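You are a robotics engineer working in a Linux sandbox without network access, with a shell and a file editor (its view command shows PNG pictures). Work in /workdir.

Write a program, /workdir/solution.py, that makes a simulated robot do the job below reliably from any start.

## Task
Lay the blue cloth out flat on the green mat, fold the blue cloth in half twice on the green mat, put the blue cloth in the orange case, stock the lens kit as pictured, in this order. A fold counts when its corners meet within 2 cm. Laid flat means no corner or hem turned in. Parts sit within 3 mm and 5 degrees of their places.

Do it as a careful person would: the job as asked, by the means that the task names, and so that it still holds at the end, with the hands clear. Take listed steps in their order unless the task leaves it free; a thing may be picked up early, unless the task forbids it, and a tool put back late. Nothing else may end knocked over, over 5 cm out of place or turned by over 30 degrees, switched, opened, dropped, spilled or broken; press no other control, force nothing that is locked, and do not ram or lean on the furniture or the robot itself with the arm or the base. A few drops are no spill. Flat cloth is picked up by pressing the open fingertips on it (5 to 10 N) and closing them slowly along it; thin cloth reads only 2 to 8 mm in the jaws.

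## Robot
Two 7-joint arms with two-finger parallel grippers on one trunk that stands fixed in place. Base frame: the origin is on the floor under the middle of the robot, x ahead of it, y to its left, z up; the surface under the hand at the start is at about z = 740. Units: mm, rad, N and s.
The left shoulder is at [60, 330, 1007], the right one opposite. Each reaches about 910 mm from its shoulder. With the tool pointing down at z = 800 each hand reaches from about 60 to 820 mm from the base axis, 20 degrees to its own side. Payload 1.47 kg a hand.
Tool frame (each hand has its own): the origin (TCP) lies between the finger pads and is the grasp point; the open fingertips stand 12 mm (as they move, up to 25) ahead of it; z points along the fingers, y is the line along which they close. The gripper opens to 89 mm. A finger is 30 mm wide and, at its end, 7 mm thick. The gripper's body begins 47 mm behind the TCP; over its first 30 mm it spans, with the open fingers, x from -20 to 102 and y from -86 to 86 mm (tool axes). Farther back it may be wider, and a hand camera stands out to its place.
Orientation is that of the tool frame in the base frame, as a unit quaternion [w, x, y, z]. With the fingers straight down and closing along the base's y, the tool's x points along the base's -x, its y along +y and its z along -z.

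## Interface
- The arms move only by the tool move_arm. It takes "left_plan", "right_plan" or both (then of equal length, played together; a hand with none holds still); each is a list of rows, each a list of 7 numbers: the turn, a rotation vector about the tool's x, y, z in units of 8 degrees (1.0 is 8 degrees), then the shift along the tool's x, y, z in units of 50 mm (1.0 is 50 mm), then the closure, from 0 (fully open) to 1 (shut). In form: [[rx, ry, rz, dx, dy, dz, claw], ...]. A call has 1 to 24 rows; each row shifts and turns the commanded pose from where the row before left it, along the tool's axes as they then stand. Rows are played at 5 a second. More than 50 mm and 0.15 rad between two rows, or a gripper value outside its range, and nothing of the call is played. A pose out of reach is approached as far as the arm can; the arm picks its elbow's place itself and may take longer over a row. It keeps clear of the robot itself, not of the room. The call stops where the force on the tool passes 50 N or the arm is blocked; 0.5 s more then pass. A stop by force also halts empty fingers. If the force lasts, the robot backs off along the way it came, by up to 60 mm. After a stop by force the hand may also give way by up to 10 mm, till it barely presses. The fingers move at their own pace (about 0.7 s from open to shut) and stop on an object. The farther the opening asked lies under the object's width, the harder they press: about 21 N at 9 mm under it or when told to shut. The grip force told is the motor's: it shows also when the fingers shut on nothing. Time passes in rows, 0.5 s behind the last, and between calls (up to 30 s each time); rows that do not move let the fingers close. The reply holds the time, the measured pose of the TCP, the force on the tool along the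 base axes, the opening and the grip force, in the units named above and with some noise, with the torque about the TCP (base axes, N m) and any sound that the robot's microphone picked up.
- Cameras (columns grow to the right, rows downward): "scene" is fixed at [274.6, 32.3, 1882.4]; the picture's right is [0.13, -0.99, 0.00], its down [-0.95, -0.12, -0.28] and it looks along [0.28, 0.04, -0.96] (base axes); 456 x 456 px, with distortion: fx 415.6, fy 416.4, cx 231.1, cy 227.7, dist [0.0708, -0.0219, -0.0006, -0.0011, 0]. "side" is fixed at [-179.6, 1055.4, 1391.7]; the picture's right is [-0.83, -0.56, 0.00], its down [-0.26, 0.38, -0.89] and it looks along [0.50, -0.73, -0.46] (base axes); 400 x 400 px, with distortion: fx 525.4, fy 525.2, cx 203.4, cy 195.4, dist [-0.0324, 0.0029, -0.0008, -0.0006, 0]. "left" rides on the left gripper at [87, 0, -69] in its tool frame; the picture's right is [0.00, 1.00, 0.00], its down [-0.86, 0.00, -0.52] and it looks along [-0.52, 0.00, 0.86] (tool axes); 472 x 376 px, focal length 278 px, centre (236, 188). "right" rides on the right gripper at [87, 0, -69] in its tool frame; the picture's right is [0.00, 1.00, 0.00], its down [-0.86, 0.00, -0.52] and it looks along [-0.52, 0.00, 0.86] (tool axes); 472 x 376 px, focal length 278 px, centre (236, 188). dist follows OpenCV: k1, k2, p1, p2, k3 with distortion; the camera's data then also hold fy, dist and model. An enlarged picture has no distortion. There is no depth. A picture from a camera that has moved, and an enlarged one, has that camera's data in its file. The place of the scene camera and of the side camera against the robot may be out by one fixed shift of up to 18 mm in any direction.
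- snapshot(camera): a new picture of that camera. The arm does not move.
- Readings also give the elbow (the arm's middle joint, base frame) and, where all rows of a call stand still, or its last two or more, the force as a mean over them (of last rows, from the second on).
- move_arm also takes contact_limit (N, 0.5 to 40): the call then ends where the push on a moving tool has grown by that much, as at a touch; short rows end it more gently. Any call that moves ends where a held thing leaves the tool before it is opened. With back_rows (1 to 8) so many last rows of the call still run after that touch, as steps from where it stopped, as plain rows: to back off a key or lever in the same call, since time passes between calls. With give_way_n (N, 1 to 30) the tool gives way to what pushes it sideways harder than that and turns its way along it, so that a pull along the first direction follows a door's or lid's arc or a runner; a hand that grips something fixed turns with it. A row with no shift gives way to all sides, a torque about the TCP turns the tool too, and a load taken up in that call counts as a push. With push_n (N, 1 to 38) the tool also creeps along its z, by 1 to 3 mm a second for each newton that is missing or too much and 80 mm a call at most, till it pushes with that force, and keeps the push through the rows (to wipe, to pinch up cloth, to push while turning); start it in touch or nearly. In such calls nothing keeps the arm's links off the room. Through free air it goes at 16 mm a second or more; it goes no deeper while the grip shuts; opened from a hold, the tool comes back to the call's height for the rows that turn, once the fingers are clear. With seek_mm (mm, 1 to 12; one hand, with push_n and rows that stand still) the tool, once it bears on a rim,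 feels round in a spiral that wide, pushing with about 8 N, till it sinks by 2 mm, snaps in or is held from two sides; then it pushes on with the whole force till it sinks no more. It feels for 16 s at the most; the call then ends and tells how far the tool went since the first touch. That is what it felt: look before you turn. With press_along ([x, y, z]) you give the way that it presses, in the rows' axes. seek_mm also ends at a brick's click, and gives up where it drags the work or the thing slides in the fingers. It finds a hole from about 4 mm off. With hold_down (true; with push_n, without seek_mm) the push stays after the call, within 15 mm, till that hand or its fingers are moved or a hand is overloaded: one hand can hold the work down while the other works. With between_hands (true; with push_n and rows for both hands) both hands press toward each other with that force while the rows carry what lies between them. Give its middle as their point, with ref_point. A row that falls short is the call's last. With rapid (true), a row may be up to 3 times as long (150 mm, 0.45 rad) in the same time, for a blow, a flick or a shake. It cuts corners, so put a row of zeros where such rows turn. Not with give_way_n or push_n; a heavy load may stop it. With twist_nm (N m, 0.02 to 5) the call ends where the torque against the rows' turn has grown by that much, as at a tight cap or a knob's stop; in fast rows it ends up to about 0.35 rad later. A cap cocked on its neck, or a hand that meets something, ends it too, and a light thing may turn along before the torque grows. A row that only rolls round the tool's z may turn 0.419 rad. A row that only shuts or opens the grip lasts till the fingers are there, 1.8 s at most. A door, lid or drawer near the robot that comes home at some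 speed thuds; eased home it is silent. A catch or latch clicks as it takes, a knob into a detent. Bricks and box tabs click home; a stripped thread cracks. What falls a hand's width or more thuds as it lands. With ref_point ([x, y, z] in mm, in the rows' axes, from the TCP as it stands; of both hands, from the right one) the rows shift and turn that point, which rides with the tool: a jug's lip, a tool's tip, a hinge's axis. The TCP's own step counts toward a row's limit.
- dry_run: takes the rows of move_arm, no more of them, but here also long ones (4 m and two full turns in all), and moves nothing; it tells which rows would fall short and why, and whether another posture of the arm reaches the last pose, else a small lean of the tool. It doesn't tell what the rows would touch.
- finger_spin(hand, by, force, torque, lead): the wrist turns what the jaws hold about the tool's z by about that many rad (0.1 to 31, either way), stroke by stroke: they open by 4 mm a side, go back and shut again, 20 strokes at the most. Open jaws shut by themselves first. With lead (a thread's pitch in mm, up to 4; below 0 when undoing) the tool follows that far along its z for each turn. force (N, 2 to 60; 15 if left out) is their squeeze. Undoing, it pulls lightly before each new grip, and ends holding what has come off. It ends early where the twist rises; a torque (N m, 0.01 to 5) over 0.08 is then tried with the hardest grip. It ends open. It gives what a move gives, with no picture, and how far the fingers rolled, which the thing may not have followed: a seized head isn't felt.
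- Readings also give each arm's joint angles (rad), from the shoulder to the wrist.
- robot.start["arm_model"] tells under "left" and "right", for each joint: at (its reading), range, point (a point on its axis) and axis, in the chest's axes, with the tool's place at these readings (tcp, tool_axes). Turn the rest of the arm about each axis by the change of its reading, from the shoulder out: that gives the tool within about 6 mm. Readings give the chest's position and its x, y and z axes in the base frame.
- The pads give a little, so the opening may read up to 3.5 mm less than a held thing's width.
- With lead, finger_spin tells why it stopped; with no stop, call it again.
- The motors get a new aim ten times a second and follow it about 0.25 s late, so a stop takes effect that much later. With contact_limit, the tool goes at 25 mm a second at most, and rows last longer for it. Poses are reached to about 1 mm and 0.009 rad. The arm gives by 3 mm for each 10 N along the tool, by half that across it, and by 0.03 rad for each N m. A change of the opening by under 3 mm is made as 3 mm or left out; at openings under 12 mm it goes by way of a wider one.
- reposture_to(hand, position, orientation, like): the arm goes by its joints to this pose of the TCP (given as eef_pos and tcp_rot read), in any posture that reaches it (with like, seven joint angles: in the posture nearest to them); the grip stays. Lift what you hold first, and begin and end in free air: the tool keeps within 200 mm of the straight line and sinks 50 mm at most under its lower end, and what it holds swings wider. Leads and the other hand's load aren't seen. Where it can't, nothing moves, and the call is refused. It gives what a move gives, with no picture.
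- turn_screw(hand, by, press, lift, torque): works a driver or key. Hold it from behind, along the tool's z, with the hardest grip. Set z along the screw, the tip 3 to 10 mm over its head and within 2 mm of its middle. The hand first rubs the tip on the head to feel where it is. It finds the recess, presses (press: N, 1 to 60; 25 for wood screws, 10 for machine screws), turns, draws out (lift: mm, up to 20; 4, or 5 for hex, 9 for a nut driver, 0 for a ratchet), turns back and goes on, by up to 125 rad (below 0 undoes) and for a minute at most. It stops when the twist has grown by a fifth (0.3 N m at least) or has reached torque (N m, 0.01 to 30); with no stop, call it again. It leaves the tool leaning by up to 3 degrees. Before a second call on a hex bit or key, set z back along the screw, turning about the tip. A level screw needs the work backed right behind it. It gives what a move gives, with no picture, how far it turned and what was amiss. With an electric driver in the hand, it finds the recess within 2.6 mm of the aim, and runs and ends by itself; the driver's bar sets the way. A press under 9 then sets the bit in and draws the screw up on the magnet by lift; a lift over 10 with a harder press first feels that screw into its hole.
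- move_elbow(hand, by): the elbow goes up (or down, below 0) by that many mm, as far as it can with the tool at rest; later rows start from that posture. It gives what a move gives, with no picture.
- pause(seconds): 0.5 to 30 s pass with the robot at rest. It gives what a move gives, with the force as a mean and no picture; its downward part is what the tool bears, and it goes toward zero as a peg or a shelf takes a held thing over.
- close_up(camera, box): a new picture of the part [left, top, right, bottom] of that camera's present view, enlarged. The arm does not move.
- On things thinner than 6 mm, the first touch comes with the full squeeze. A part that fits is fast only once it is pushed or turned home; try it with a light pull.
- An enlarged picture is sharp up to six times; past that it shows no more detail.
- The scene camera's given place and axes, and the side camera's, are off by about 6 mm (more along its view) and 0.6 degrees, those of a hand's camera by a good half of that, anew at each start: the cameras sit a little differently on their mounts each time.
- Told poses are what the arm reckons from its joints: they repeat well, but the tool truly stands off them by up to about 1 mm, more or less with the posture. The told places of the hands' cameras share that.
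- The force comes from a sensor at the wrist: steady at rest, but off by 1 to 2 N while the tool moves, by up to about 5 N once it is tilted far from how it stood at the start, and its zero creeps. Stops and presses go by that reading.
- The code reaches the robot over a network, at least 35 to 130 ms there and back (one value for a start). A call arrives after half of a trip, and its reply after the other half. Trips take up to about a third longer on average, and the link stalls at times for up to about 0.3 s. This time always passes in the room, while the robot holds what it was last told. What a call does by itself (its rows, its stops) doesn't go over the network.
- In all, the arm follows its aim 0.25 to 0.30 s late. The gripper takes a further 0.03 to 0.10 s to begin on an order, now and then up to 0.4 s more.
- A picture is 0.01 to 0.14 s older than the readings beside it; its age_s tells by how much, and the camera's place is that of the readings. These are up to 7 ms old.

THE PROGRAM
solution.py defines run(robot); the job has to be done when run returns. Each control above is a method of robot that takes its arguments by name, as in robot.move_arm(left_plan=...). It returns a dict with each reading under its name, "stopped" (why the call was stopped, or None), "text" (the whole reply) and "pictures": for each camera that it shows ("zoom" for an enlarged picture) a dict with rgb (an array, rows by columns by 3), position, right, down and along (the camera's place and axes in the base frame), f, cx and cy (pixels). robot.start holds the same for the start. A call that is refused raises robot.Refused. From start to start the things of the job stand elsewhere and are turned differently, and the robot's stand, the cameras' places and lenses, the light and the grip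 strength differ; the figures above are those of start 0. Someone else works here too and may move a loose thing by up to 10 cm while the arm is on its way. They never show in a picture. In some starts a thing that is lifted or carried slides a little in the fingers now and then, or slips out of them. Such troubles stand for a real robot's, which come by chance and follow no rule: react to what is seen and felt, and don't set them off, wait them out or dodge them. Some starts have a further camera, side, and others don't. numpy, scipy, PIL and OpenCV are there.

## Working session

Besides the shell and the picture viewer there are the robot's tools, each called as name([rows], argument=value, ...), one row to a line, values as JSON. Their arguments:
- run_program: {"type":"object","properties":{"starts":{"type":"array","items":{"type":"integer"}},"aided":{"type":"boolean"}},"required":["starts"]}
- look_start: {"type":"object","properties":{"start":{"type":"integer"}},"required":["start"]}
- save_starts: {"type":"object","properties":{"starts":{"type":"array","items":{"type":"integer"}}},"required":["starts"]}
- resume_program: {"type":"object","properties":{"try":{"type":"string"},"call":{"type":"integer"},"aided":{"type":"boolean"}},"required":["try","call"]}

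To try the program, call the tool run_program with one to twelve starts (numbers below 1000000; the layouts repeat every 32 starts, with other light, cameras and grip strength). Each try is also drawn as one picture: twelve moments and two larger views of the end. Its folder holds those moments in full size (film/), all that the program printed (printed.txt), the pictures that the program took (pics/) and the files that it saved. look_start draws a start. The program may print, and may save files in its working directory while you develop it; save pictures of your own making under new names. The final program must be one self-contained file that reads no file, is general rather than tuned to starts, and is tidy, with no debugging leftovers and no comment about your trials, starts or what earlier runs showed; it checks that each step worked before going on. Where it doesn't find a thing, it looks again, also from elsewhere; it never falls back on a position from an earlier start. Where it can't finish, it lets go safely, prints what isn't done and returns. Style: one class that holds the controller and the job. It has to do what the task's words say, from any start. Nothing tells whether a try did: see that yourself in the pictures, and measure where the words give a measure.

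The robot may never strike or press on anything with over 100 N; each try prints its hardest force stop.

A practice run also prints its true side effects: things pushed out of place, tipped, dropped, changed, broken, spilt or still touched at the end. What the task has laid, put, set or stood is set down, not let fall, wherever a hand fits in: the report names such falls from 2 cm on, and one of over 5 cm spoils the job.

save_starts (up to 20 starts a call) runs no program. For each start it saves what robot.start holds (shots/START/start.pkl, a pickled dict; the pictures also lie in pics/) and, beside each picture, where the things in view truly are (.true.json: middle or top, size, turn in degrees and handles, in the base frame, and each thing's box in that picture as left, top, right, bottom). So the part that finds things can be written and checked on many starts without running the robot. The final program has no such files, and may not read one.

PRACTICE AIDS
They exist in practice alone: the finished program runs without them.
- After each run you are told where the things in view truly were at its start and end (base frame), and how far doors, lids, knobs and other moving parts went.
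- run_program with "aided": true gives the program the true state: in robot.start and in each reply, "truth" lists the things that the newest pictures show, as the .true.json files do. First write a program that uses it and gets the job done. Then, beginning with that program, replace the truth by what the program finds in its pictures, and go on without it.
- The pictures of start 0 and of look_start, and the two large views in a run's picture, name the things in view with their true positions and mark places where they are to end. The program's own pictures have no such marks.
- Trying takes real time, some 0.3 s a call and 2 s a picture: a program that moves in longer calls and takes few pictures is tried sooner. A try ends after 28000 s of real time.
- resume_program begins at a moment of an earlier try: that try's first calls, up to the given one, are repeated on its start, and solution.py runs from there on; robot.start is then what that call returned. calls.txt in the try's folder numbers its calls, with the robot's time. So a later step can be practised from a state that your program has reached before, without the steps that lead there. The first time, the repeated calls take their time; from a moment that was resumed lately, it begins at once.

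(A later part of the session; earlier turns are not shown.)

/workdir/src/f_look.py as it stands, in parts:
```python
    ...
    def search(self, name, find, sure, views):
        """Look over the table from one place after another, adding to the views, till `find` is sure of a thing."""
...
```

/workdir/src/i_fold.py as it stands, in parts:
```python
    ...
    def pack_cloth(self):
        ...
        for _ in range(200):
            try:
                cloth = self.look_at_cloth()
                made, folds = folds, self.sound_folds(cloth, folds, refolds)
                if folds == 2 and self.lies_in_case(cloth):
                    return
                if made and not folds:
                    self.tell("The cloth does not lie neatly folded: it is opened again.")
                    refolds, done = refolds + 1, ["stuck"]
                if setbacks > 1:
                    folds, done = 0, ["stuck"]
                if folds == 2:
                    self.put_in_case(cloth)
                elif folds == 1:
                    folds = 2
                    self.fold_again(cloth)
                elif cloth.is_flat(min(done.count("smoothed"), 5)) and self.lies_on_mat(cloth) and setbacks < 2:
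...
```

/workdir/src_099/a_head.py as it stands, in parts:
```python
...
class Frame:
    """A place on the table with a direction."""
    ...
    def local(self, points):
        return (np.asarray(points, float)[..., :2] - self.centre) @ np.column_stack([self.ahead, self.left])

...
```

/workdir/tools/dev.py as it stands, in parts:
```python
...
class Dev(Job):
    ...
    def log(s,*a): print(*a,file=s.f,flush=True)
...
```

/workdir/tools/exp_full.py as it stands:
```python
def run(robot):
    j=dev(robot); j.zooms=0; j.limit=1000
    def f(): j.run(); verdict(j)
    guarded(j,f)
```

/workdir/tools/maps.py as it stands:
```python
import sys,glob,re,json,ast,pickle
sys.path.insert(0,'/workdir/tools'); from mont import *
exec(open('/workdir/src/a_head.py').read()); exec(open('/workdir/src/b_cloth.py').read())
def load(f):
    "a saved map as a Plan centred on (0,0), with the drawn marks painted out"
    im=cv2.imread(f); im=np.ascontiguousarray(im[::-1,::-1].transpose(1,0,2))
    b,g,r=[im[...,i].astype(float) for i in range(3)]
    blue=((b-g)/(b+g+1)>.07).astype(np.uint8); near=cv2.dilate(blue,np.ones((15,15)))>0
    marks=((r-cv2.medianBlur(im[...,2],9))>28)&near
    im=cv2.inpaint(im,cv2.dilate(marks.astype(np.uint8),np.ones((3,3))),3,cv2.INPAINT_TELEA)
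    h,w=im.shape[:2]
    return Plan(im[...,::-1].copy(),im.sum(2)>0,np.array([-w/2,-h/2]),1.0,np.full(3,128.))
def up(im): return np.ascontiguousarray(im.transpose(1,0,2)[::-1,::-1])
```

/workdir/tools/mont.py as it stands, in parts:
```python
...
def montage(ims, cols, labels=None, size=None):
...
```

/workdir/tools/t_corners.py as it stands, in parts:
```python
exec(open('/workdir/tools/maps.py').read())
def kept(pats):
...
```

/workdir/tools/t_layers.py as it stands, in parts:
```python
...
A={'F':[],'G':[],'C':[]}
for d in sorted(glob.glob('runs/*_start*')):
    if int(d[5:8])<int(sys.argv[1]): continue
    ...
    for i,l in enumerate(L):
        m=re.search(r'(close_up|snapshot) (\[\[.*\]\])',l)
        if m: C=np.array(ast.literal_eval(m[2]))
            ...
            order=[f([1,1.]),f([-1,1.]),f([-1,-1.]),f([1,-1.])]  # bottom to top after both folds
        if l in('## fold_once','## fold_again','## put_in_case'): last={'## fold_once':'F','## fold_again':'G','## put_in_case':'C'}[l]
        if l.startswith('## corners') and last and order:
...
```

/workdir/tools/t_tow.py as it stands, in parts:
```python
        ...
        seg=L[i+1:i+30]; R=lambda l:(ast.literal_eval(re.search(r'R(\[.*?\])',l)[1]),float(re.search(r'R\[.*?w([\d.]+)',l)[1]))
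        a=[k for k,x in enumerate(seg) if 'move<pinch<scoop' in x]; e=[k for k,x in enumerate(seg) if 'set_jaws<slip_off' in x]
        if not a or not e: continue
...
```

View /workdir/view/a.png

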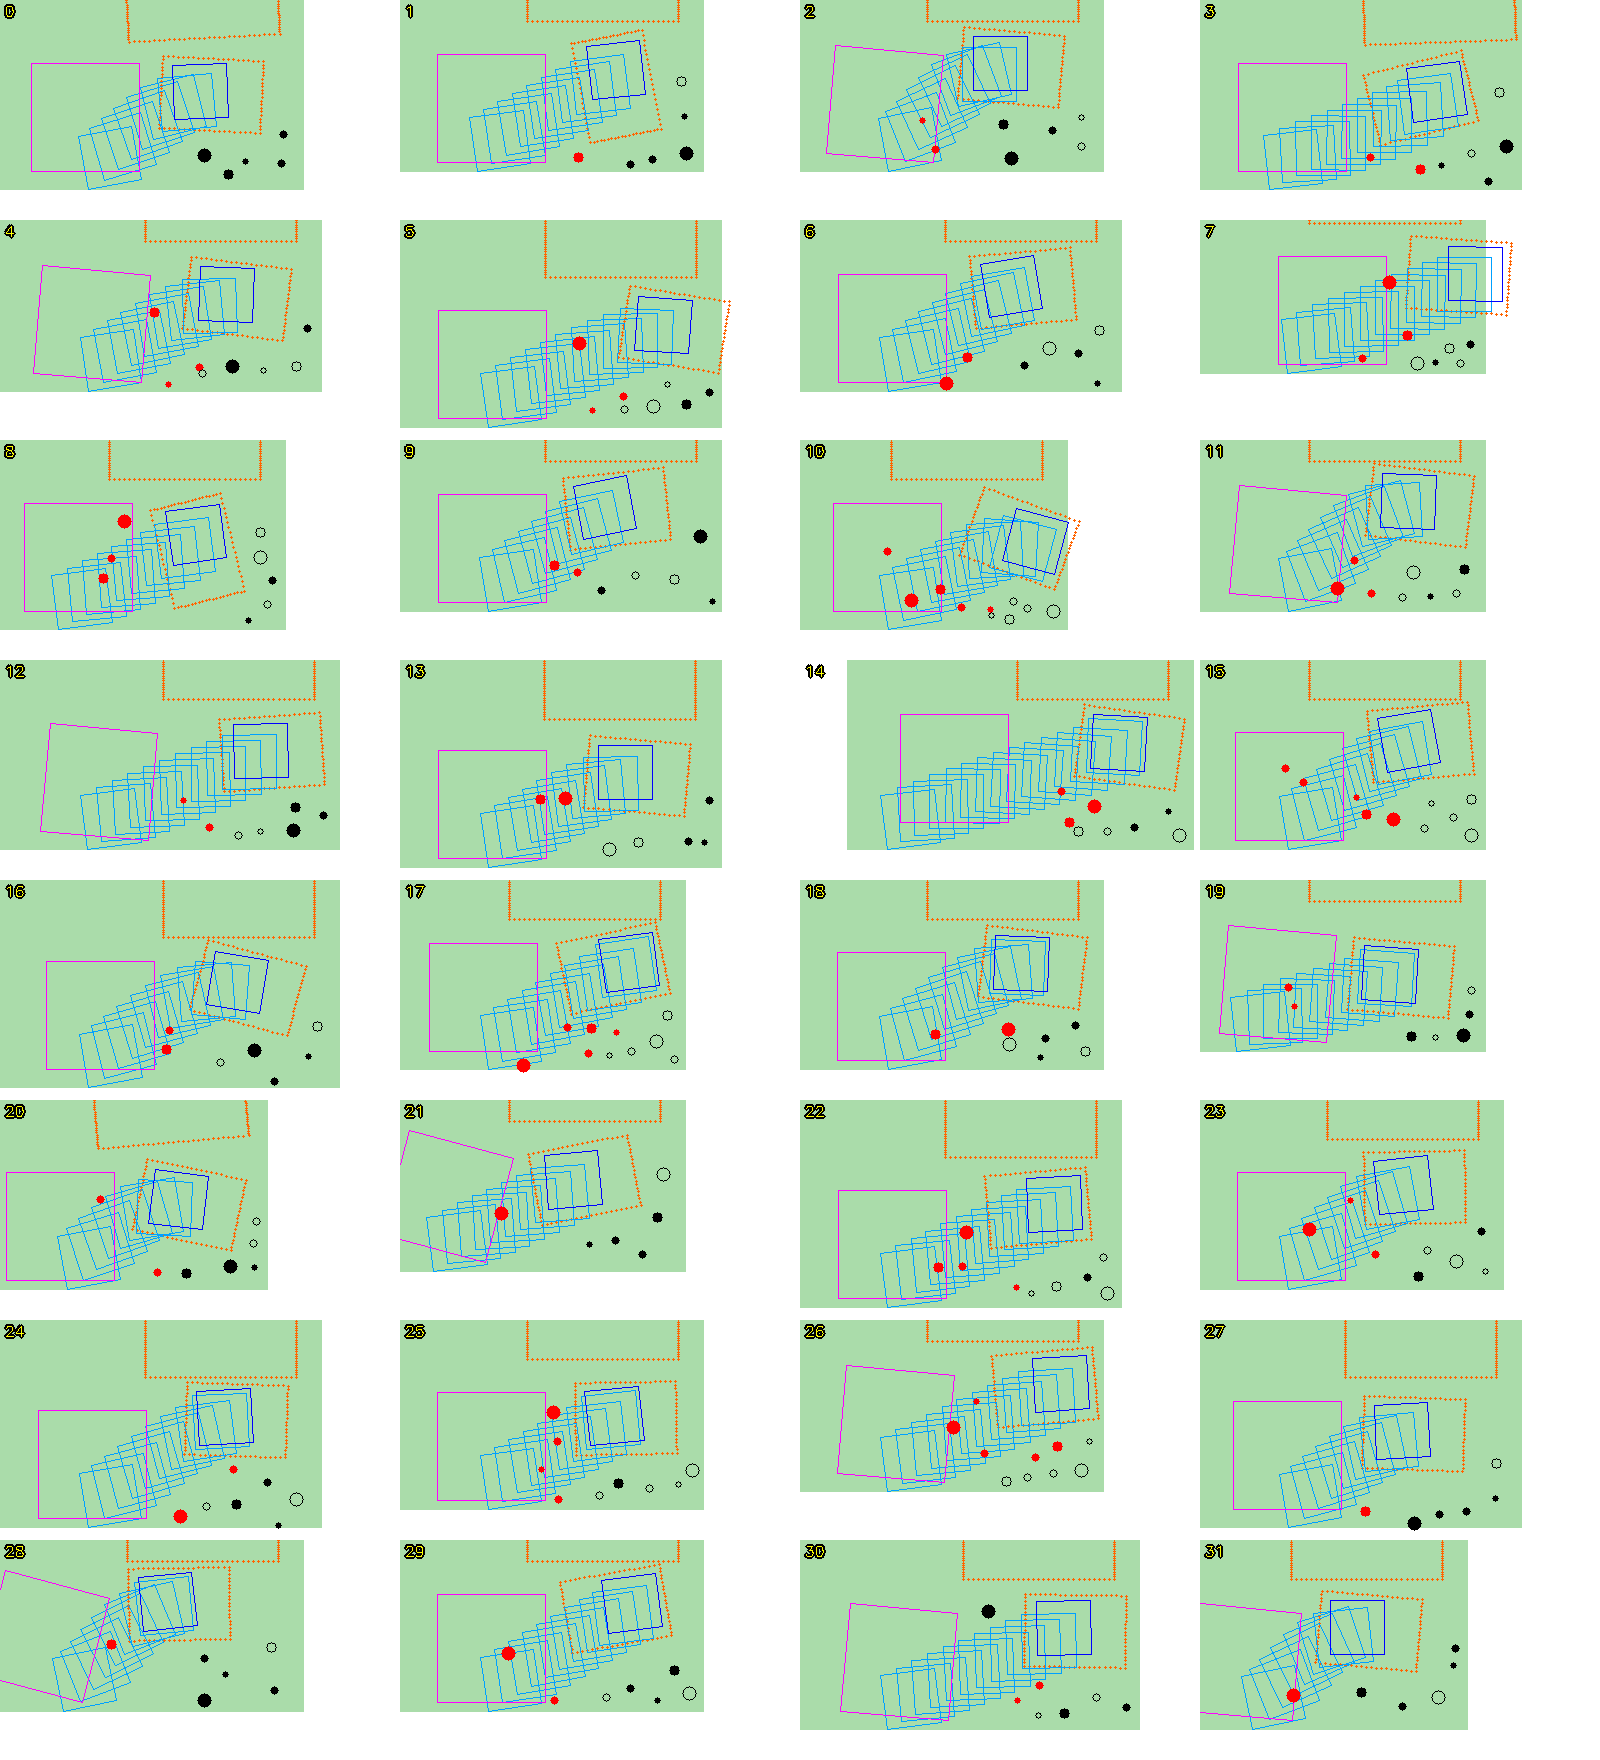

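```bash
cd /workdir && python3 - <<'E'
p='src/i_fold.py'; s=open(p).read()
s=s.replace('refolds, done = refolds + 1, ["stuck"]','refolds, done = refolds + (not setbacks), ["stuck"]')
open(p,'w').write(s)
E
sed -i 's/j.limit=1000/j.limit=1500/' tools/exp_full.py; tools/mk.sh tools/exp_full.py
```

```text
(no output)
```

run_program(starts=[72,74,71,92], aided=true)

```text
start 72: the program ran to its end; ended at 1386 s after 633 calls; force stops 0; side effects: none; picture: runs/102_start72/film.png
truly, at the start (base frame, mm): blue cloth middle [614.0, 302.0, 763.0], its own corners [[580.0, 386.0, 746.0], [586.0, 288.0, 741.0], [628.0, 192.0, 741.0], [672.0, 336.0, 742.0]], 20% lying open; green mat top [675.0, 105.0, 740.0], turned 90.0 degrees; orange case top [621.0, -122.0, 744.0], turned 14.0 degrees; lens kit case middle [584.0, -131.0, 754.0], turned -166.0 degrees; lens fluid bottle middle [507.0, 131.0, 778.0], turned 107.0 degrees; swab tube middle [502.0, -338.0, 781.0], turned 110.0 degrees; tissue pot middle [665.0, 73.0, 763.0], turned 145.0 degrees; pen torch middle [391.0, -272.0, 772.0], turned 51.0 degrees; pocket microscope middle [564.0, 107.0, 764.0], turned 151.0 degrees
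truly, at the end (base frame, mm): blue cloth middle [614.0, -115.0, 748.0], its own corners [[539.0, -52.0, 746.0], [531.0, -62.0, 748.0], [540.0, -59.0, 749.0], [532.0, -57.0, 746.0]], 26% lying open; green mat top [675.0, 105.0, 740.0], turned 90.0 degrees; orange case top [621.0, -122.0, 744.0], turned 14.0 degrees; lens kit case middle [584.0, -131.0, 754.0], turned -166.0 degrees; lens fluid bottle middle [507.0, -226.0, 782.0], turned -31.0 degrees; swab tube middle [499.0, -188.0, 785.0], turned -157.0 degrees; tissue pot middle [487.0, -147.0, 767.0], turned -155.0 degrees; pen torch middle [477.0, -111.0, 776.0], turned 145.0 degrees; pocket microscope middle [469.0, -81.0, 768.0], turned -152.0 degrees
The cloth lies folded in the case, and the lens kit is stocked.
e e m ! m m m 20 D d2 l288/2 A s294/2/2 a20 P0 A s230/3/2 a35 38 D d2 l319/2 A s338/2/2 a40 P0 A s248/2/2 a70 75 T 83 g 97 x 99 F [20] ! D d0 l320/2 A s331/2/2 a38 P0 A s257/2/2 a64 74 T 79 g 96 u9 u7 e 97 x 99 F [13] G c32 e [[26]] ! D d2 l206/2 [25] D d3 l258/2 A s238/2/3 a57 63 T 85 g 96 u11 u6 97 x 99 F [5] G c23 e [[18]] C k-1 [[12]] s s s s s [[12]] ok5/5 gap12 t1385 2727s

start 74: the program ran to its end; ended at 1470 s after 637 calls; force stops 0; side effects: none; picture: runs/102_start74/film.png
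truly, at the start (base frame, mm): blue cloth middle [644.0, 365.0, 760.0], its own corners [[626.0, 452.0, 743.0], [592.0, 360.0, 742.0], [576.0, 297.0, 741.0], [697.0, 345.0, 741.0]], 21% lying open; green mat top [675.0, 155.0, 740.0], turned 90.0 degrees; orange case top [606.0, -228.0, 744.0], turned -110.0 degrees; lens kit case middle [619.0, -192.0, 754.0], turned 70.0 degrees; lens fluid bottle middle [477.0, 29.0, 778.0], turned -90.0 degrees; swab tube middle [584.0, 174.0, 781.0], turned -170.0 degrees; tissue pot middle [447.0, 108.0, 763.0], turned -30.0 degrees; pen torch middle [422.0, -111.0, 772.0], turned 33.0 degrees; pocket microscope middle [427.0, -30.0, 764.0], turned -100.0 degrees
truly, at the end (base frame, mm): blue cloth middle [600.0, -229.0, 748.0], its own corners [[548.0, -146.0, 745.0], [557.0, -156.0, 755.0], [545.0, -148.0, 751.0], [552.0, -143.0, 745.0]], 25% lying open; green mat top [675.0, 155.0, 740.0], turned 90.0 degrees; orange case top [606.0, -228.0, 744.0], turned -110.0 degrees; lens kit case middle [619.0, -192.0, 754.0], turned 70.0 degrees; lens fluid bottle middle [584.0, -74.0, 782.0], turned -105.0 degrees; swab tube middle [621.0, -87.0, 785.0], turned 105.0 degrees; tissue pot middle [660.0, -101.0, 767.0], turned -79.0 degrees; pen torch middle [695.0, -116.0, 776.0], turned -59.0 degrees; pocket microscope middle [724.0, -125.0, 768.0], turned -159.0 degrees; guide frame middle [585.0, -570.0, 745.0], turned -94.0 degrees
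The cloth lies folded in the case, and the lens kit is stocked.
e e m m m m m 21 D d4 l232/2 33 D d2 l207/3 25 D d4 l207/5 22 D d3 l186/7 30 D d3 l320/2 A s315/2/2 a19 P0 A s234/4/2 a18 [14] D d3 l182/5 [10] D d3 l302/3 A s302/3/2 a24 P0 A s254/3/2 a45 51 D d1 l360/2 A s372/2/2 a39 P0 A s252/2/2 a60 66 T 84 g 98 u11 u7 99 F [15] ! D d0 l307/2 A s287/2/4 a24 28 D d3 l351/2 A s359/2/3 a47 P0 A s255/2/3 a62 e 64 T 83 g 98 u13 u7 98 F [13] G c32 [[17]] C k11 [[17]] s s s s s [[17]] ok5/5 gap17 t1469 3060s

start 71: the program ran to its end; ended at 1503 s after 608 calls; force stops 0; side effects: none; picture: runs/102_start71/film.png
truly, at the start (base frame, mm): blue cloth middle [741.0, 313.0, 760.0], its own corners [[676.0, 399.0, 741.0], [698.0, 289.0, 741.0], [721.0, 180.0, 741.0], [765.0, 347.0, 741.0]], 24% lying open; green mat top [775.0, 105.0, 740.0], turned 90.0 degrees; orange case top [735.0, -340.0, 744.0], turned -94.0 degrees; lens kit case middle [738.0, -301.0, 754.0], turned 86.0 degrees; lens fluid bottle middle [572.0, -157.0, 778.0], turned -170.0 degrees; swab tube middle [508.0, -32.0, 781.0], turned -102.0 degrees; tissue pot middle [720.0, -107.0, 763.0], turned 33.0 degrees; pen torch middle [496.0, -235.0, 772.0], turned -123.0 degrees; pocket microscope middle [548.0, -332.0, 764.0], turned 32.0 degrees; guide frame middle [685.0, -620.0, 745.0], turned -94.0 degrees
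truly, at the end (base frame, mm): blue cloth middle [726.0, 86.0, 749.0], its own corners [[759.0, -106.0, 741.0], [625.0, 64.0, 741.0], [793.0, 249.0, 745.0], [663.0, 106.0, 760.0]], 39% lying open; green mat top [775.0, 105.0, 740.0], turned 90.0 degrees; orange case top [735.0, -340.0, 744.0], turned -94.0 degrees; lens kit case middle [738.0, -301.0, 754.0], turned 86.0 degrees; lens fluid bottle middle [490.0, -190.0, 778.0], turned -111.0 degrees; swab tube middle [501.0, -301.0, 781.0], turned -132.0 degrees; tissue pot middle [490.0, -351.0, 763.0], turned 22.0 degrees; pen torch middle [496.0, -235.0, 772.0], turned -123.0 degrees; pocket microscope middle [548.0, -332.0, 764.0], turned 32.0 degrees; leaflet middle [978.0, -142.0, 873.0], turned -86.0 degrees
e e m m m 24 D d4 l338/2 A s336/2/2 a39 P0 A s248/2/2 a75 78 T 85 g 97 x 99 F e [5] G c25 [[19]] ! D d0 l209/2 [37] D d3 l339/2 A s354/2/2 a27 P0 A s249/2/2 a58 61 T 85 g 97 x 98 F [11] ! D d0 l237/2 30 D d2 l259/3 A s247/2/3 a22 P0 A s292/2/3 a21 27 D d2 l321/2 A s346/2/3 a41 P0 A s262/2/3 a60 64 W 68 T 85 g 97 x 99 F [34] ! D d0 l223/2 [45] D d0 l275/2 A s298/2/2 a34 P0 A s252/9/2 a26 30 D d2 l204/3 22 D d3 l171/4 17 D d3 ! 26 D d3 l201/3 24 D d2 l326/2 A s320/2/3 a35 TimeoutError() 3305s

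start 92: the program ran to its end; ended at 1523 s after 574 calls; force stops 0; side effects: none; picture: runs/102_start92/film.png
truly, at the start (base frame, mm): blue cloth middle [668.0, 263.0, 759.0], its own corners [[644.0, 357.0, 744.0], [619.0, 271.0, 741.0], [624.0, 161.0, 741.0], [740.0, 272.0, 743.0]], 24% lying open; green mat top [725.0, 55.0, 740.0], turned 90.0 degrees; orange case top [713.0, -42.0, 744.0], turned 91.0 degrees; lens kit case middle [714.0, -80.0, 754.0], turned -89.0 degrees; lens fluid bottle middle [602.0, 108.0, 778.0], turned -160.0 degrees; swab tube middle [564.0, -150.0, 781.0], turned -90.0 degrees; tissue pot middle [446.0, -151.0, 763.0], turned -82.0 degrees; pen torch middle [518.0, -207.0, 772.0], turned 63.0 degrees; pocket microscope middle [475.0, -344.0, 764.0], turned 133.0 degrees
truly, at the end (base frame, mm): blue cloth middle [539.0, 307.0, 744.0], its own corners [[697.0, 423.0, 741.0], [648.0, 153.0, 741.0], [413.0, 182.0, 741.0], [482.0, 454.0, 741.0]], 84% lying open; green mat top [725.0, 55.0, 740.0], turned 90.0 degrees; orange case top [713.0, -42.0, 744.0], turned 91.0 degrees; lens kit case middle [714.0, -80.0, 754.0], turned -89.0 degrees; lens fluid bottle middle [600.0, -339.0, 778.0], turned 131.0 degrees; swab tube middle [564.0, -150.0, 781.0], turned -90.0 degrees; tissue pot middle [446.0, -151.0, 763.0], turned -82.0 degrees; pen torch middle [518.0, -207.0, 772.0], turned 63.0 degrees; pocket microscope middle [475.0, -344.0, 764.0], turned 133.0 degrees; burnt lens middle [785.0, 690.0, 755.0], turned 90.0 degrees; lens coaster middle [785.0, 690.0, 743.0], turned -90.0 degrees
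e e m 24 D d2 l201/3 32 D d1 l294/3 A s303/3/2 a37 P0 A s230/2/2 a60 66 W 68 T 69 W 73 ! 73 ! 73 D d1 l314/2 A s323/2/8 a45 P0 A s289/2/2 a72 76 T 82 g 98 u12 99 x 99 F [12] G c20 e [[11]] C k-3 [[35]] ! d4 e [12] D d2 l230/3 26 D d2 l266/2 A s248/2/2 a48 P0 A s214/2/2 a50 52 D d1 l292/2 A s302/2/3 a36 P0 A s237/2/3 a29 34 D d5 l406/7 A s394/7/2 a47 P0 A s240/2/2 a66 68 T 78 g 92 x 97 x 98 F [11] G c24 ! [11] ! D d0 l240/2 A s263/2/2 a49 P0 A s265/2/2 a69 71 T TimeoutError() 3232s
```

```bash
cd /workdir; python3 tools/t_folds.py 102; python3 tools/t_layers.py 102; grep -h TELL runs/102*/log.txt | sort | uniq -c
```

```text
102_start71 | F 1,5 149x301 b8 t10 R[1,-1,1] L[2,3,4] clamp 2.5 | G <19> 148x164=312 b13
102_start71 | F 7,11 151x299 b17 t26 R[0,1,11] L[3,-7,0]
102_start71 | F 15,34 161x302 b18 t16 R[4,-7,13] L[32,9,5]
102_start72 | F 9,20 151x306 b11 t15 R[17,-10,3] L[4,6,6]
102_start72 | F 8,13 149x302 b4 t12 R[0,6,5] L[5,6,11] clamp 3.2 | G <26> 149x164=313 b13
102_start72 | F 3,5 150x299 b6 t10 R[1,3,2] L[-4,-2,0] clamp 2.3 | G <18> 149x157=306 b10 | C <12> 148x151=299 b8
102_start74 | F 10,15 153x308 b16 t18 R[1,11,1] L[-6,-14,0]
102_start74 | F 5,13 150x297 b8 t10 R[3,-2,13] L[1,-5,1] clamp 3.2 | G <17> 149x159=308 b11 | C <17> 148x149=297 b13
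102_start92 | F 3,12 150x300 b7 t10 R[3,6,10] L[-1,-3,0] clamp 2.0 | G <11> 151x151=302 b6 | C <35> 150x173=323 b23
102_start92 | F 1,11 151x300 b7 t12 R[1,4,11] L[-1,0,0] clamp 2.4 | G <293> 148x300=448 b21
102_start71 F[[-1,-2,1 1,2,5 0,0,1 0,0,0]] G[[8,0,0 10,3,0 -9,0,0 -8,-2,1]] F[[-2,4,2 2,-4,2 0,0,11 0,0,0]] F[[16,4,6 -16,-4,1 2,-4,13 -2,4,0]]
102_start72 F[[-2,-3,0 2,3,6 -8,5,0 8,-5,3]] F[[-2,-3,0 2,3,11 0,3,9 0,-3,4]] G[[6,-3,0 9,9,2 -12,-7,0 -3,0,6]] F[[-2,-1,5 2,1,5 0,2,2 0,-2,0]] G[[-2,-2,0 6,4,1 -10,-3,2 6,2,2]] C[[-4,1,0 4,5,0 -5,-3,2 4,-2,3]]
102_start74 F[[-3,-7,0 3,7,0 0,6,2 0,-6,1]] F[[0,2,4 0,-2,5 2,-1,13 -2,1,0]] G[[3,3,0 4,6,0 -9,-3,5 3,-6,12]] C[[-3,2,0 0,6,0 -5,-2,6 8,-6,10]]
102_start92 F[[0,2,1 0,-2,1 2,3,10 -2,-3,0]] G[[2,-2,0 0,0,0 1,-1,4 -2,3,10]] C[[-18,0,0 -15,-4,1 16,0,2 16,4,8]] F[[0,0,1 0,0,1 0,2,11 0,-2,0]] G[[-2,147,0 -3,147,1 2,-147,11 4,-147,0]]
F 10 median [[-1.0, -0.0, 1.0], [1.0, 0.0, 4.0], [0.0, 2.0, 10.0], [-0.0, -2.0, 0.0]]
G 6 median [[2.0, -1.0, 0.0], [5.0, 5.0, 0.0], [-9.0, -3.0, 3.0], [0.0, -1.0, 4.0]]
C 3 median [[-4.0, 1.0, 0.0], [0.0, 5.0, 0.0], [-5.0, -2.0, 2.0], [8.0, -2.0, 8.0]]
      1 ## TELL Handling the cloth: stopped in row 11 (left hand): the held thing left the tool; the commanded pose is now the measured one.
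      1 ## TELL Handling the cloth: stopped in row 2 (left hand): the held thing left the tool; the commanded pose is now the measured one.
      2 ## TELL Handling the cloth: the hem is out of the right hand's reach.
      1 ## TELL Making room: stopped in row 12 (right hand): the held thing left the tool; the commanded pose is now the measured one.
      8 ## TELL The cloth does not lie neatly folded: it is opened again.
```

```bash
cd /workdir && cat > tools/t_f1.py <<'E'
exec(open('/workdir/tools/maps.py').read())
ims=[];L=[]
for d in sorted(glob.glob('runs/%s_start*'%sys.argv[1])):
    lines=open(d+'/log.txt').read().split('\n')
    for i,l in enumerate(lines):
        if l!=sys.argv[2]: continue
        k=next((k for k in range(i,len(lines)) if lines[k].startswith('## LOOK')),None)
        p=next(k for k in range(i,0,-1) if lines[k].startswith('## LOOK'))
        if k is None: continue
        for q in ((p,k) if len(sys.argv)>3 else (k,)):
            n=lines[q-1].split()[0]; im=cv2.imread(glob.glob(d+'/v*_%s_look*'%n)[0]); h=im.shape[0]//2; r=190
            ims.append(im[h-r:h+r,h-r:h+r]); L.append('%s:%s %s'%(d[14:],n,re.sub(r'.*gaps (\[.*?\]).*( gap \d+).*',r'\1\2',lines[q]).replace(', ',',') if q==k else lines[q-1].split('[[')[1].count('') and str([c[2]-740 for c in ast.literal_eval(re.search(r'(\[\[.*\]\])',lines[q-1])[1])])))
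cv2.imwrite('view/a.png',montage(ims,int(sys.argv[4]) if len(sys.argv)>4 else 5,L,(392,392) if len(sys.argv)<5 else (1960//int(sys.argv[4]),)*2))
E
python3 tools/t_f1.py 102 "## fold_once" both 6
```

```text
(no output)
```

View /workdir/view/a.png

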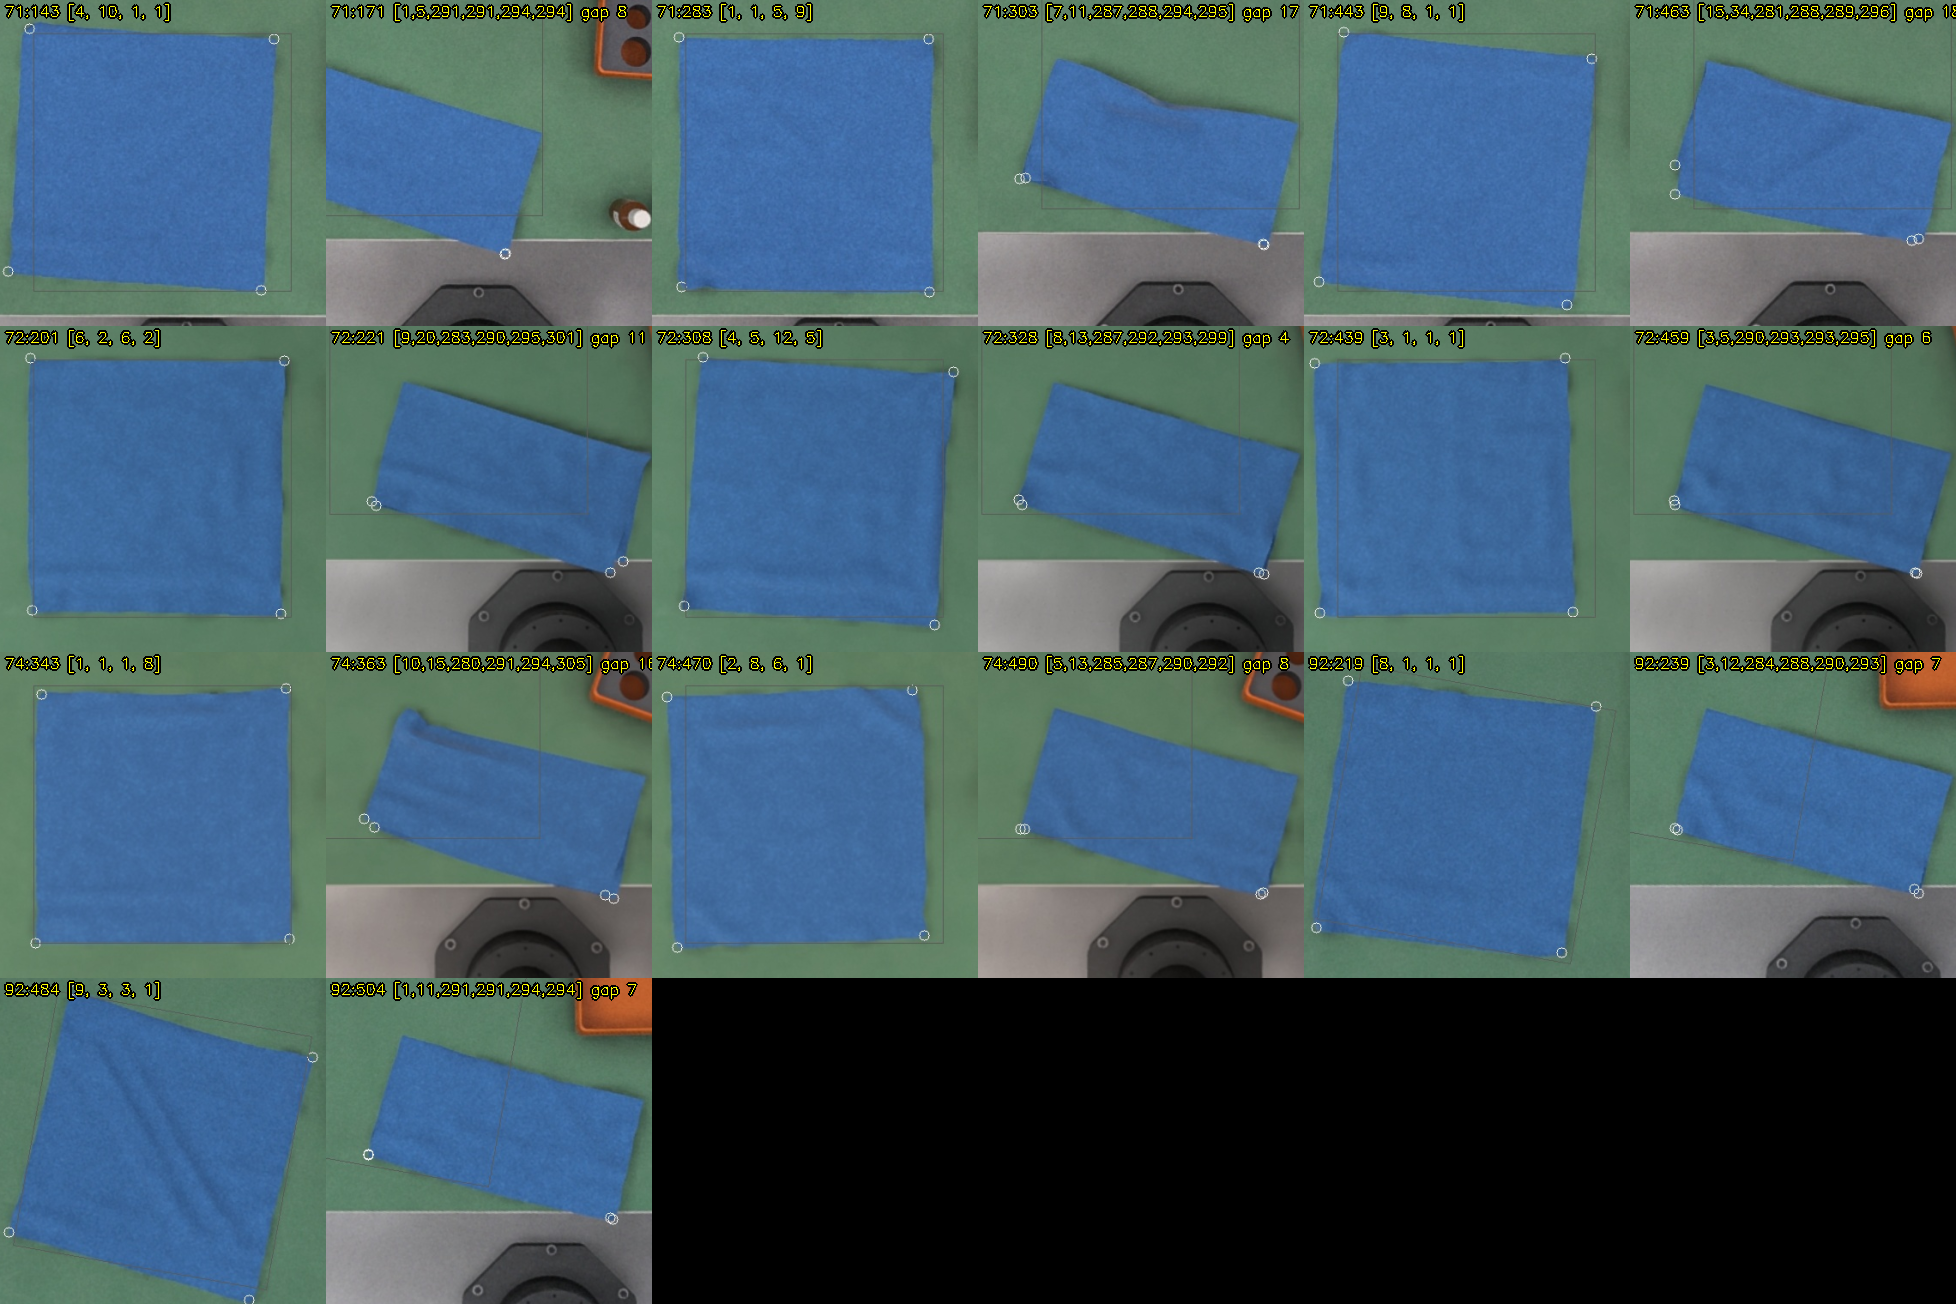

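```bash
cd /workdir && cat > tools/t_g.py <<'E'
exec(open('/workdir/tools/maps.py').read())
for d in sorted(glob.glob('runs/*_start*')):
    if int(d[5:8])<93: continue
    try: L=open(d+'/log.txt').read().split('\n')
    except: continue
    tr=lambda l:np.array(ast.literal_eval(re.search(r'(\[\[.*\]\])',l)[1]),float)
    P=lambda l,h:np.array(ast.literal_eval(re.search(h+r'(\[.*?\])',l)[1]),float)
    for i,l in enumerate(L):
        if l!='## fold_again': continue
        e=next((k for k in range(i,len(L)) if L[k].startswith('## LOOK')),None)
        if e is None: continue
        seg=L[i:e]; n=[x for x in seg if x.startswith('## note Frame')]; j=[x for x in seg if 'set_jaws<slip_off' in x]
        if not n or not j: continue
        m=re.search(r'array\(\[(.*?),(.*?)\]\), angle=(.*?)\) (\S+) (\S+) (\S+)',n[0]); x,y,a,he,ce,ov=map(float,m.groups()); S=Frame(np.array([x,y]),a)
        T0=tr(next(x for x in seg if 'snapshot [[' in x)); T1=tr(L[e-1]); c=S.local(T0); left=c[:,1]>0
        cl=P([x for x in seg if 'clamp_overhang<fold' in x and 'move<' not in x][-1],' R'); endl=seg[seg.index(j[0])-1]
        r0=c[~left].mean(0); l0=c[left].mean(0); c1=S.local(T1); r1=c1[~left].mean(0); l1=c1[left].mean(0)
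        g0=S.local(cl[:2]); g1=S.local(P(endl,' R')[:2]); F=ast.literal_eval(re.search(r' R\[.*?\] F(\[.*?\])',endl)[1]); lp=S.local(P(endl,' L')[:2])
        print(d[5:],'ang %.1f'%a,'R0',r0.round(),'L0',l0.round(),'grip',g0.round(),'->',g1.round(),'R1-L1',(r1-l1).round(),'Lmoved',(l1-l0).round(),'slip',((r1-g1)-(r0-g0)*[1,-1]).round(),'F',F,'ends %.0f %.0f'%(he,ce))
E
python3 tools/t_g.py
```

```text
093_start17 ang -16.1 R0 [-140. -146.] L0 [-144.  148.] grip [-128. -133.] -> [-128.  138.] R1-L1 [-5.  4.] Lmoved [2. 2.] slip [-7.  4.] F [2, -2, 0] ends -149 -149
093_start20 ang -15.2 R0 [-138. -142.] L0 [-144.  146.] grip [-128. -134.] -> [-128.  139.] R1-L1 [8. 6.] Lmoved [0. 2.] slip [1. 7.] F [4, -2, 0] ends -149 -146
093_start21 ang -18.3 R0 [-141. -149.] L0 [-141.  146.] grip [-118. -129.] -> [-116.  135.] R1-L1 [-1.  4.] Lmoved [-0.  3.] slip [-4. -2.] F [4, -4, 1] ends -150 -146
093_start22 ang -15.9 R0 [-141. -147.] L0 [-143.  149.] grip [-126. -133.] -> [-128.  139.] R1-L1 [-3.  8.] Lmoved [2. 2.] slip [-1.  5.] F [3, -1, 2] ends -149 -150
095_start41 ang -16.4 R0 [-142. -149.] L0 [-142.  146.] grip [-125. -132.] -> [-128.  135.] R1-L1 [-8.  0.] Lmoved [2. 3.] slip [-4. -2.] F [4, -3, 0] ends -149 -147
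099_start43 ang -16.7 R0 [-140. -148.] L0 [-146.  144.] grip [-127. -135.] -> [-130.  138.] R1-L1 [-4.  4.] Lmoved [1. 3.] slip [-6.  0.] F [3, -2, 0] ends -151 -150
099_start44 ang -16.3 R0 [-132. -147.] L0 [-145.  143.] grip [-125. -133.] -> [-125.  134.] R1-L1 [ 1. -7.] Lmoved [2. 4.] slip [-10.  -7.] F [6, -4, 2] ends -150 -148
099_start45 ang -17.2 R0 [-129. -148.] L0 [-143.  146.] grip [-119. -134.] -> [-126.  136.] R1-L1 [ 4. -2.] Lmoved [-1.  4.] slip [-5. -2.] F [-1, -1, 0] ends -152 -145
099_start46 ang -17.2 R0 [-141. -149.] L0 [-147.  145.] grip [-127. -133.] -> [-126.  134.] R1-L1 [2. 3.] Lmoved [2. 4.] slip [-3.  1.] F [7, -4, 1] ends -150 -148
099_start50 ang -16.3 R0 [-141. -148.] L0 [-144.  144.] grip [-125. -132.] -> [-127.  134.] R1-L1 [-8.  5.] Lmoved [1. 3.] slip [-7.  1.] F [5, -3, 0] ends -149 -152
102_start71 ang -16.2 R0 [-146. -147.] L0 [-140.  146.] grip [-128. -135.] -> [-131.  137.] R1-L1 [-18.  -2.] Lmoved [-0.  1.] slip [-7. -4.] F [4, -2, 1] ends -151 -151
102_start72 ang -15.5 R0 [-146. -146.] L0 [-141.  147.] grip [-125. -135.] -> [-127.  137.] R1-L1 [-16.  -5.] Lmoved [1. 3.] slip [-8. -3.] F [5, -1, 2] ends -152 -152
102_start72 ang -16.0 R0 [-144. -147.] L0 [-143.  146.] grip [-126. -134.] -> [-129.  135.] R1-L1 [-5. -2.] Lmoved [0. 3.] slip [-0. -0.] F [3, 0, 1] ends -149 -149
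102_start74 ang -16.0 R0 [-140. -144.] L0 [-145.  145.] grip [-127. -135.] -> [-130.  137.] R1-L1 [-7. -9.] Lmoved [-0.  4.] slip [-9. -7.] F [4, -3, 1] ends -150 -148
102_start92 ang -15.8 R0 [-138. -146.] L0 [-144.  143.] grip [-128. -134.] -> [-133.  137.] R1-L1 [-2.  2.] Lmoved [3. 6.] slip [-0.  3.] F [3, -2, 1] ends -149 -151
```

```bash
cd /workdir && python3 tools/t_tow.py 102; grep -A22 "## put_in_case" runs/102_start92/log.txt | cut -c1-150; grep -B9 -A8 "held thing left" runs/102_start92/log.txt | cut -c1-220 | head -60; python3 - <<E
import sys,glob,re; sys.path.insert(0,'tools'); from mont import *
ims=[];L=[]
for s in (92,72,74):
    d='runs/102_start%d'%s; lines=open(d+'/log.txt').read().split('\n'); i=[k for k,l in enumerate(lines) if 'krab' in l][0]; n=int(lines[i-1].split()[0])
    F=sorted(glob.glob(d+'/v*.jpg'),key=lambda f:int(f.split('/')[-1].split('_')[1])); k=[j for j,f in enumerate(F) if '_%d_'%n in f][0]
    for f in F[k-1:k+2]:
        im=cv2.imread(f); h=im.shape[0]//2; ims.append(im[h-200:h+200,h-200:h+200]); L.append('%d %s'%(s,f.split('/')[-1][:10]))
cv2.imwrite('view/a.png',montage(ims,3,L,(420,420)))
E
```

```text
102_start72 w 2.3 tilt 0 start -62 mean travel -61 len 375 end -37 tail -37 crab -0 d 178 z 9 12  [-7.  -5.5]
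102_start74 w 2.4 tilt 0 start -62 mean travel -69 len 399 end -60 tail -57 crab 3 d 166 z 15 17  [ 3.5 -0.7]
102_start92 w 2.0 tilt 16 start -66 mean travel -49 len 322 end -49 tail -48 crab 1 d 175 z 14 35  [-6.6 -4.7]
## put_in_case
262 t671 move<park<put_in_case L[400, 481, 295, 20, 0, 0] F[0, 0, 0] w88.8 q[-0.3, -0.4, -0.1, -0.0, -0.0] 
263 t674 move<overview<put_in_case R[407, -79, 428, 0, 33, 0] F[0, 0, 0] w88.8 q[-0.0, -0.6, 0.6, 0.0, 0.5] 
265 snapshot [[476, 298, 745], [475, 303, 751], [477, 297, 741], [476, 299, 741]] 0.26 756.0
266 t679 move<put_in_case<pack_cloth R[529, 182, 130, 24, 16, 0] F[0, 0, 0] w88.8 q[0.4, 0.8, 0.8, -0.8, 0.8] 
268 snapshot [[476, 298, 745], [475, 303, 751], [477, 297, 741], [476, 299, 741]] 0.26 756.0
269 t683 move<touch_down<pinch R[552, 125, 25, 24, 16, 4] F[0, 0, 0] w54.8 q[0.2, 0.9, 0.7, -0.8, 0.8] 
270 t685 feel<touch_down<pinch R[552, 125, 1, 24, 16, 4] F[0, 0, 0] w54.8 q[0.2, 0.9, 0.7, -0.9, 0.9] stopped in row 4 (right hand): the force on the 
271 t688 pinch<scoop<put_in_case R[544, 149, 2, 24, 16, 4] F[1, -3, 6] w2.0 q[0.3, 0.9, 0.7, -0.9, 0.9] 
272 t690 move<pinch<scoop R[542, 150, 20, 24, 16, 4] F[0, 0, 0] w2.0 q[0.3, 0.9, 0.7, -0.9, 0.9] 
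273 t693 move<follow<tow R[609, 91, 80, 37, 16, 0] F[0, 0, 0] w2.0 q[0.1, 0.9, 0.8, -0.8, 0.4] 
275 snapshot [[552, 205, 745], [552, 208, 752], [540, 211, 741], [539, 210, 742]] 0.2 830.0
## note krab -3.68
276 t699 move<follow<tow R[749, -90, 26, 41, 16, 0] F[0, 0, 0] w2.0 q[-0.1, 1.1, 0.8, -0.7, -0.1] 
277 t700 move<follow<tow R[752, -94, 15, 42, 16, 0] F[1, 1, 2] w2.0 q[-0.1, 1.1, 0.8, -0.7, -0.1] 
278 t702 set_jaws<slip_off<put_in_case R[752, -94, 14, 41, 16, 0] F[0, 0, 0] w24.0 q[-0.1, 1.1, 0.8, -0.8, -0.1] 
279 t703 move<slip_off<put_in_case R[742, -102, 57, 42, 16, 0] F[0, 0, 0] w24.0 q[-0.2, 1.0, 0.8, -0.7, -0.1] 
280 t704 move<put_cloth_down<free_hands R[742, -101, 130, 42, 16, 0] F[0, 0, 0] w24.0 q[-0.2, 1.0, 0.9, -0.7, -0.1] 
281 t708 move<look_down<look_at_cloth R[601, -56, 452, -10, 25, 0] F[0, 0, 0] w88.8 q[0.0, 0.4, 0.8, -0.6, 0.9] 
283 close_up [[651, 36, 748], [651, 40, 754], [617, 36, 746], [619, 32, 747]] 0.27 772.0
## LOOK open 0.27 gaps [4, 7, 32, 33, 34, 35] sides [173.0, 150.0] gap 23 area 0.26 top 32.0
## corners [[-51, 69, 8], [-51, 73, 14], [-85, 69, 6], [-82, 65, 7]] Frame(centre=array([700.2, -34.1]), angle=-1.1155778704285524) case [-6.6 -4.7]
## TELL The cloth does not lie neatly folded: it is opened again.
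508 t1334 move<fold_again<pack_cloth L[583, 51, 191, -16, 0, 0] F[0, 0, 0] w88.8 q[0.4, 0.4, 0.1, -0.0, 0.2] 
509 t1340 move<clamp_overhang<fold_again R[408, 23, 31, -90, 0, 33] F[0, 0, 0] w80.0 q[-0.8, -1.0, 1.9, 1.2, 1.8] 
510 t1342 move<clamp_overhang<fold_again R[441, 23, -8, -90, 0, 33] F[0, 0, 0] w80.0 q[-1.1, -1.0, 2.1, 1.3, 1.7] 
511 t1344 move<clamp_overhang<fold_again R[444, 23, 25, -90, 0, 33] F[0, -1, 0] w80.0 q[-1.0, -1.0, 2.0, 1.2, 1.8] 
512 t1348 clamp_overhang<fold_again<pack_cloth R[411, 24, 5, -90, 0, 33] F[2, 0, 4] w2.4 q[-0.9, -1.0, 2.0, 1.2, 1.8] 
## note clamp 24.0
513 t1350 move<touch_down<pinch L[515, -9, 25, -16, 0, 4] F[0, 0, 0] w39.6 q[0.6, 0.6, 0.1, -0.2, 0.5] 
514 t1352 feel<touch_down<pinch L[514, -9, 1, -16, 0, 4] F[0, 1, 1] w39.6 q[0.6, 0.6, 0.1, -0.2, 0.5] stopped in row 4 (left hand): the force on the tool changed by as much as was asked; the commanded p
515 t1356 pinch<scoop<fold_again L[519, 6, 2, -16, 0, 4] F[-3, -4, 7] w7.6 q[0.5, 0.6, 0.1, -0.2, 0.5] 
516 t1357 move<pinch<scoop L[519, 11, 20, -16, 0, 4] F[0, 0, 0] w0.0 q[0.5, 0.6, 0.1, -0.2, 0.5] stopped in row 2 (left hand): the held thing left the tool; the commanded pose is now the measured o
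## TELL Handling the cloth: stopped in row 2 (left hand): the held thing left the tool; the commanded pose is now the measured one.
517 t1358 set_jaws<put_cloth_down<free_hands R[411, 24, 5, -90, 0, 34] F[0, 0, 0] w64.8 q[-0.9, -1.0, 2.0, 1.2, 1.8] 
518 t1360 step_aside<put_cloth_down<free_hands R[411, -17, 45, -90, 0, 34] F[0, 0, 0] w64.8 q[-0.8, -0.9, 1.9, 1.2, 1.7] 
519 t1361 move<put_cloth_down<free_hands L[519, 11, 130, -16, 0, 4] F[0, 0, 0] w0.0 q[0.5, 0.4, 0.1, -0.1, 0.4] R[411, -16, 131, -90, 0, 34] F[0, 0, 0] w64.8 q[-0.6, -1.0, 1.5, 1.0, 1.8] 
520 t1365 move<park<look_at_cloth R[380, -330, 295, 20, 0, 0] F[0, 0, 0] w88.8 q[-0.3, -0.6, 0.2, 0.1, -0.5] 
521 t1369 move<look_down<look_at_cloth L[439, 148, 459, -10, 19, 0] F[0, 0, 0] w88.8 q[0.4, -0.3, 0.1, -0.1, 0.3] 
523 close_up [[395, 15, 752], [397, 14, 741], [473, 298, 741], [472, 298, 742]] 0.49 759.0
## LOOK open 0.49 gaps [1, 11, 293, 293, 293, 293] sides [148.0, 300.0] gap 21 area 0.47 top 19.0
## corners [[-66, -146, 12], [-64, -146, 1], [-70, 148, 1], [-71, 148, 2]] Frame(centre=array([499.3, 136.5]), angle=-16.178741643224228) case [-186.4 -197.4]
```

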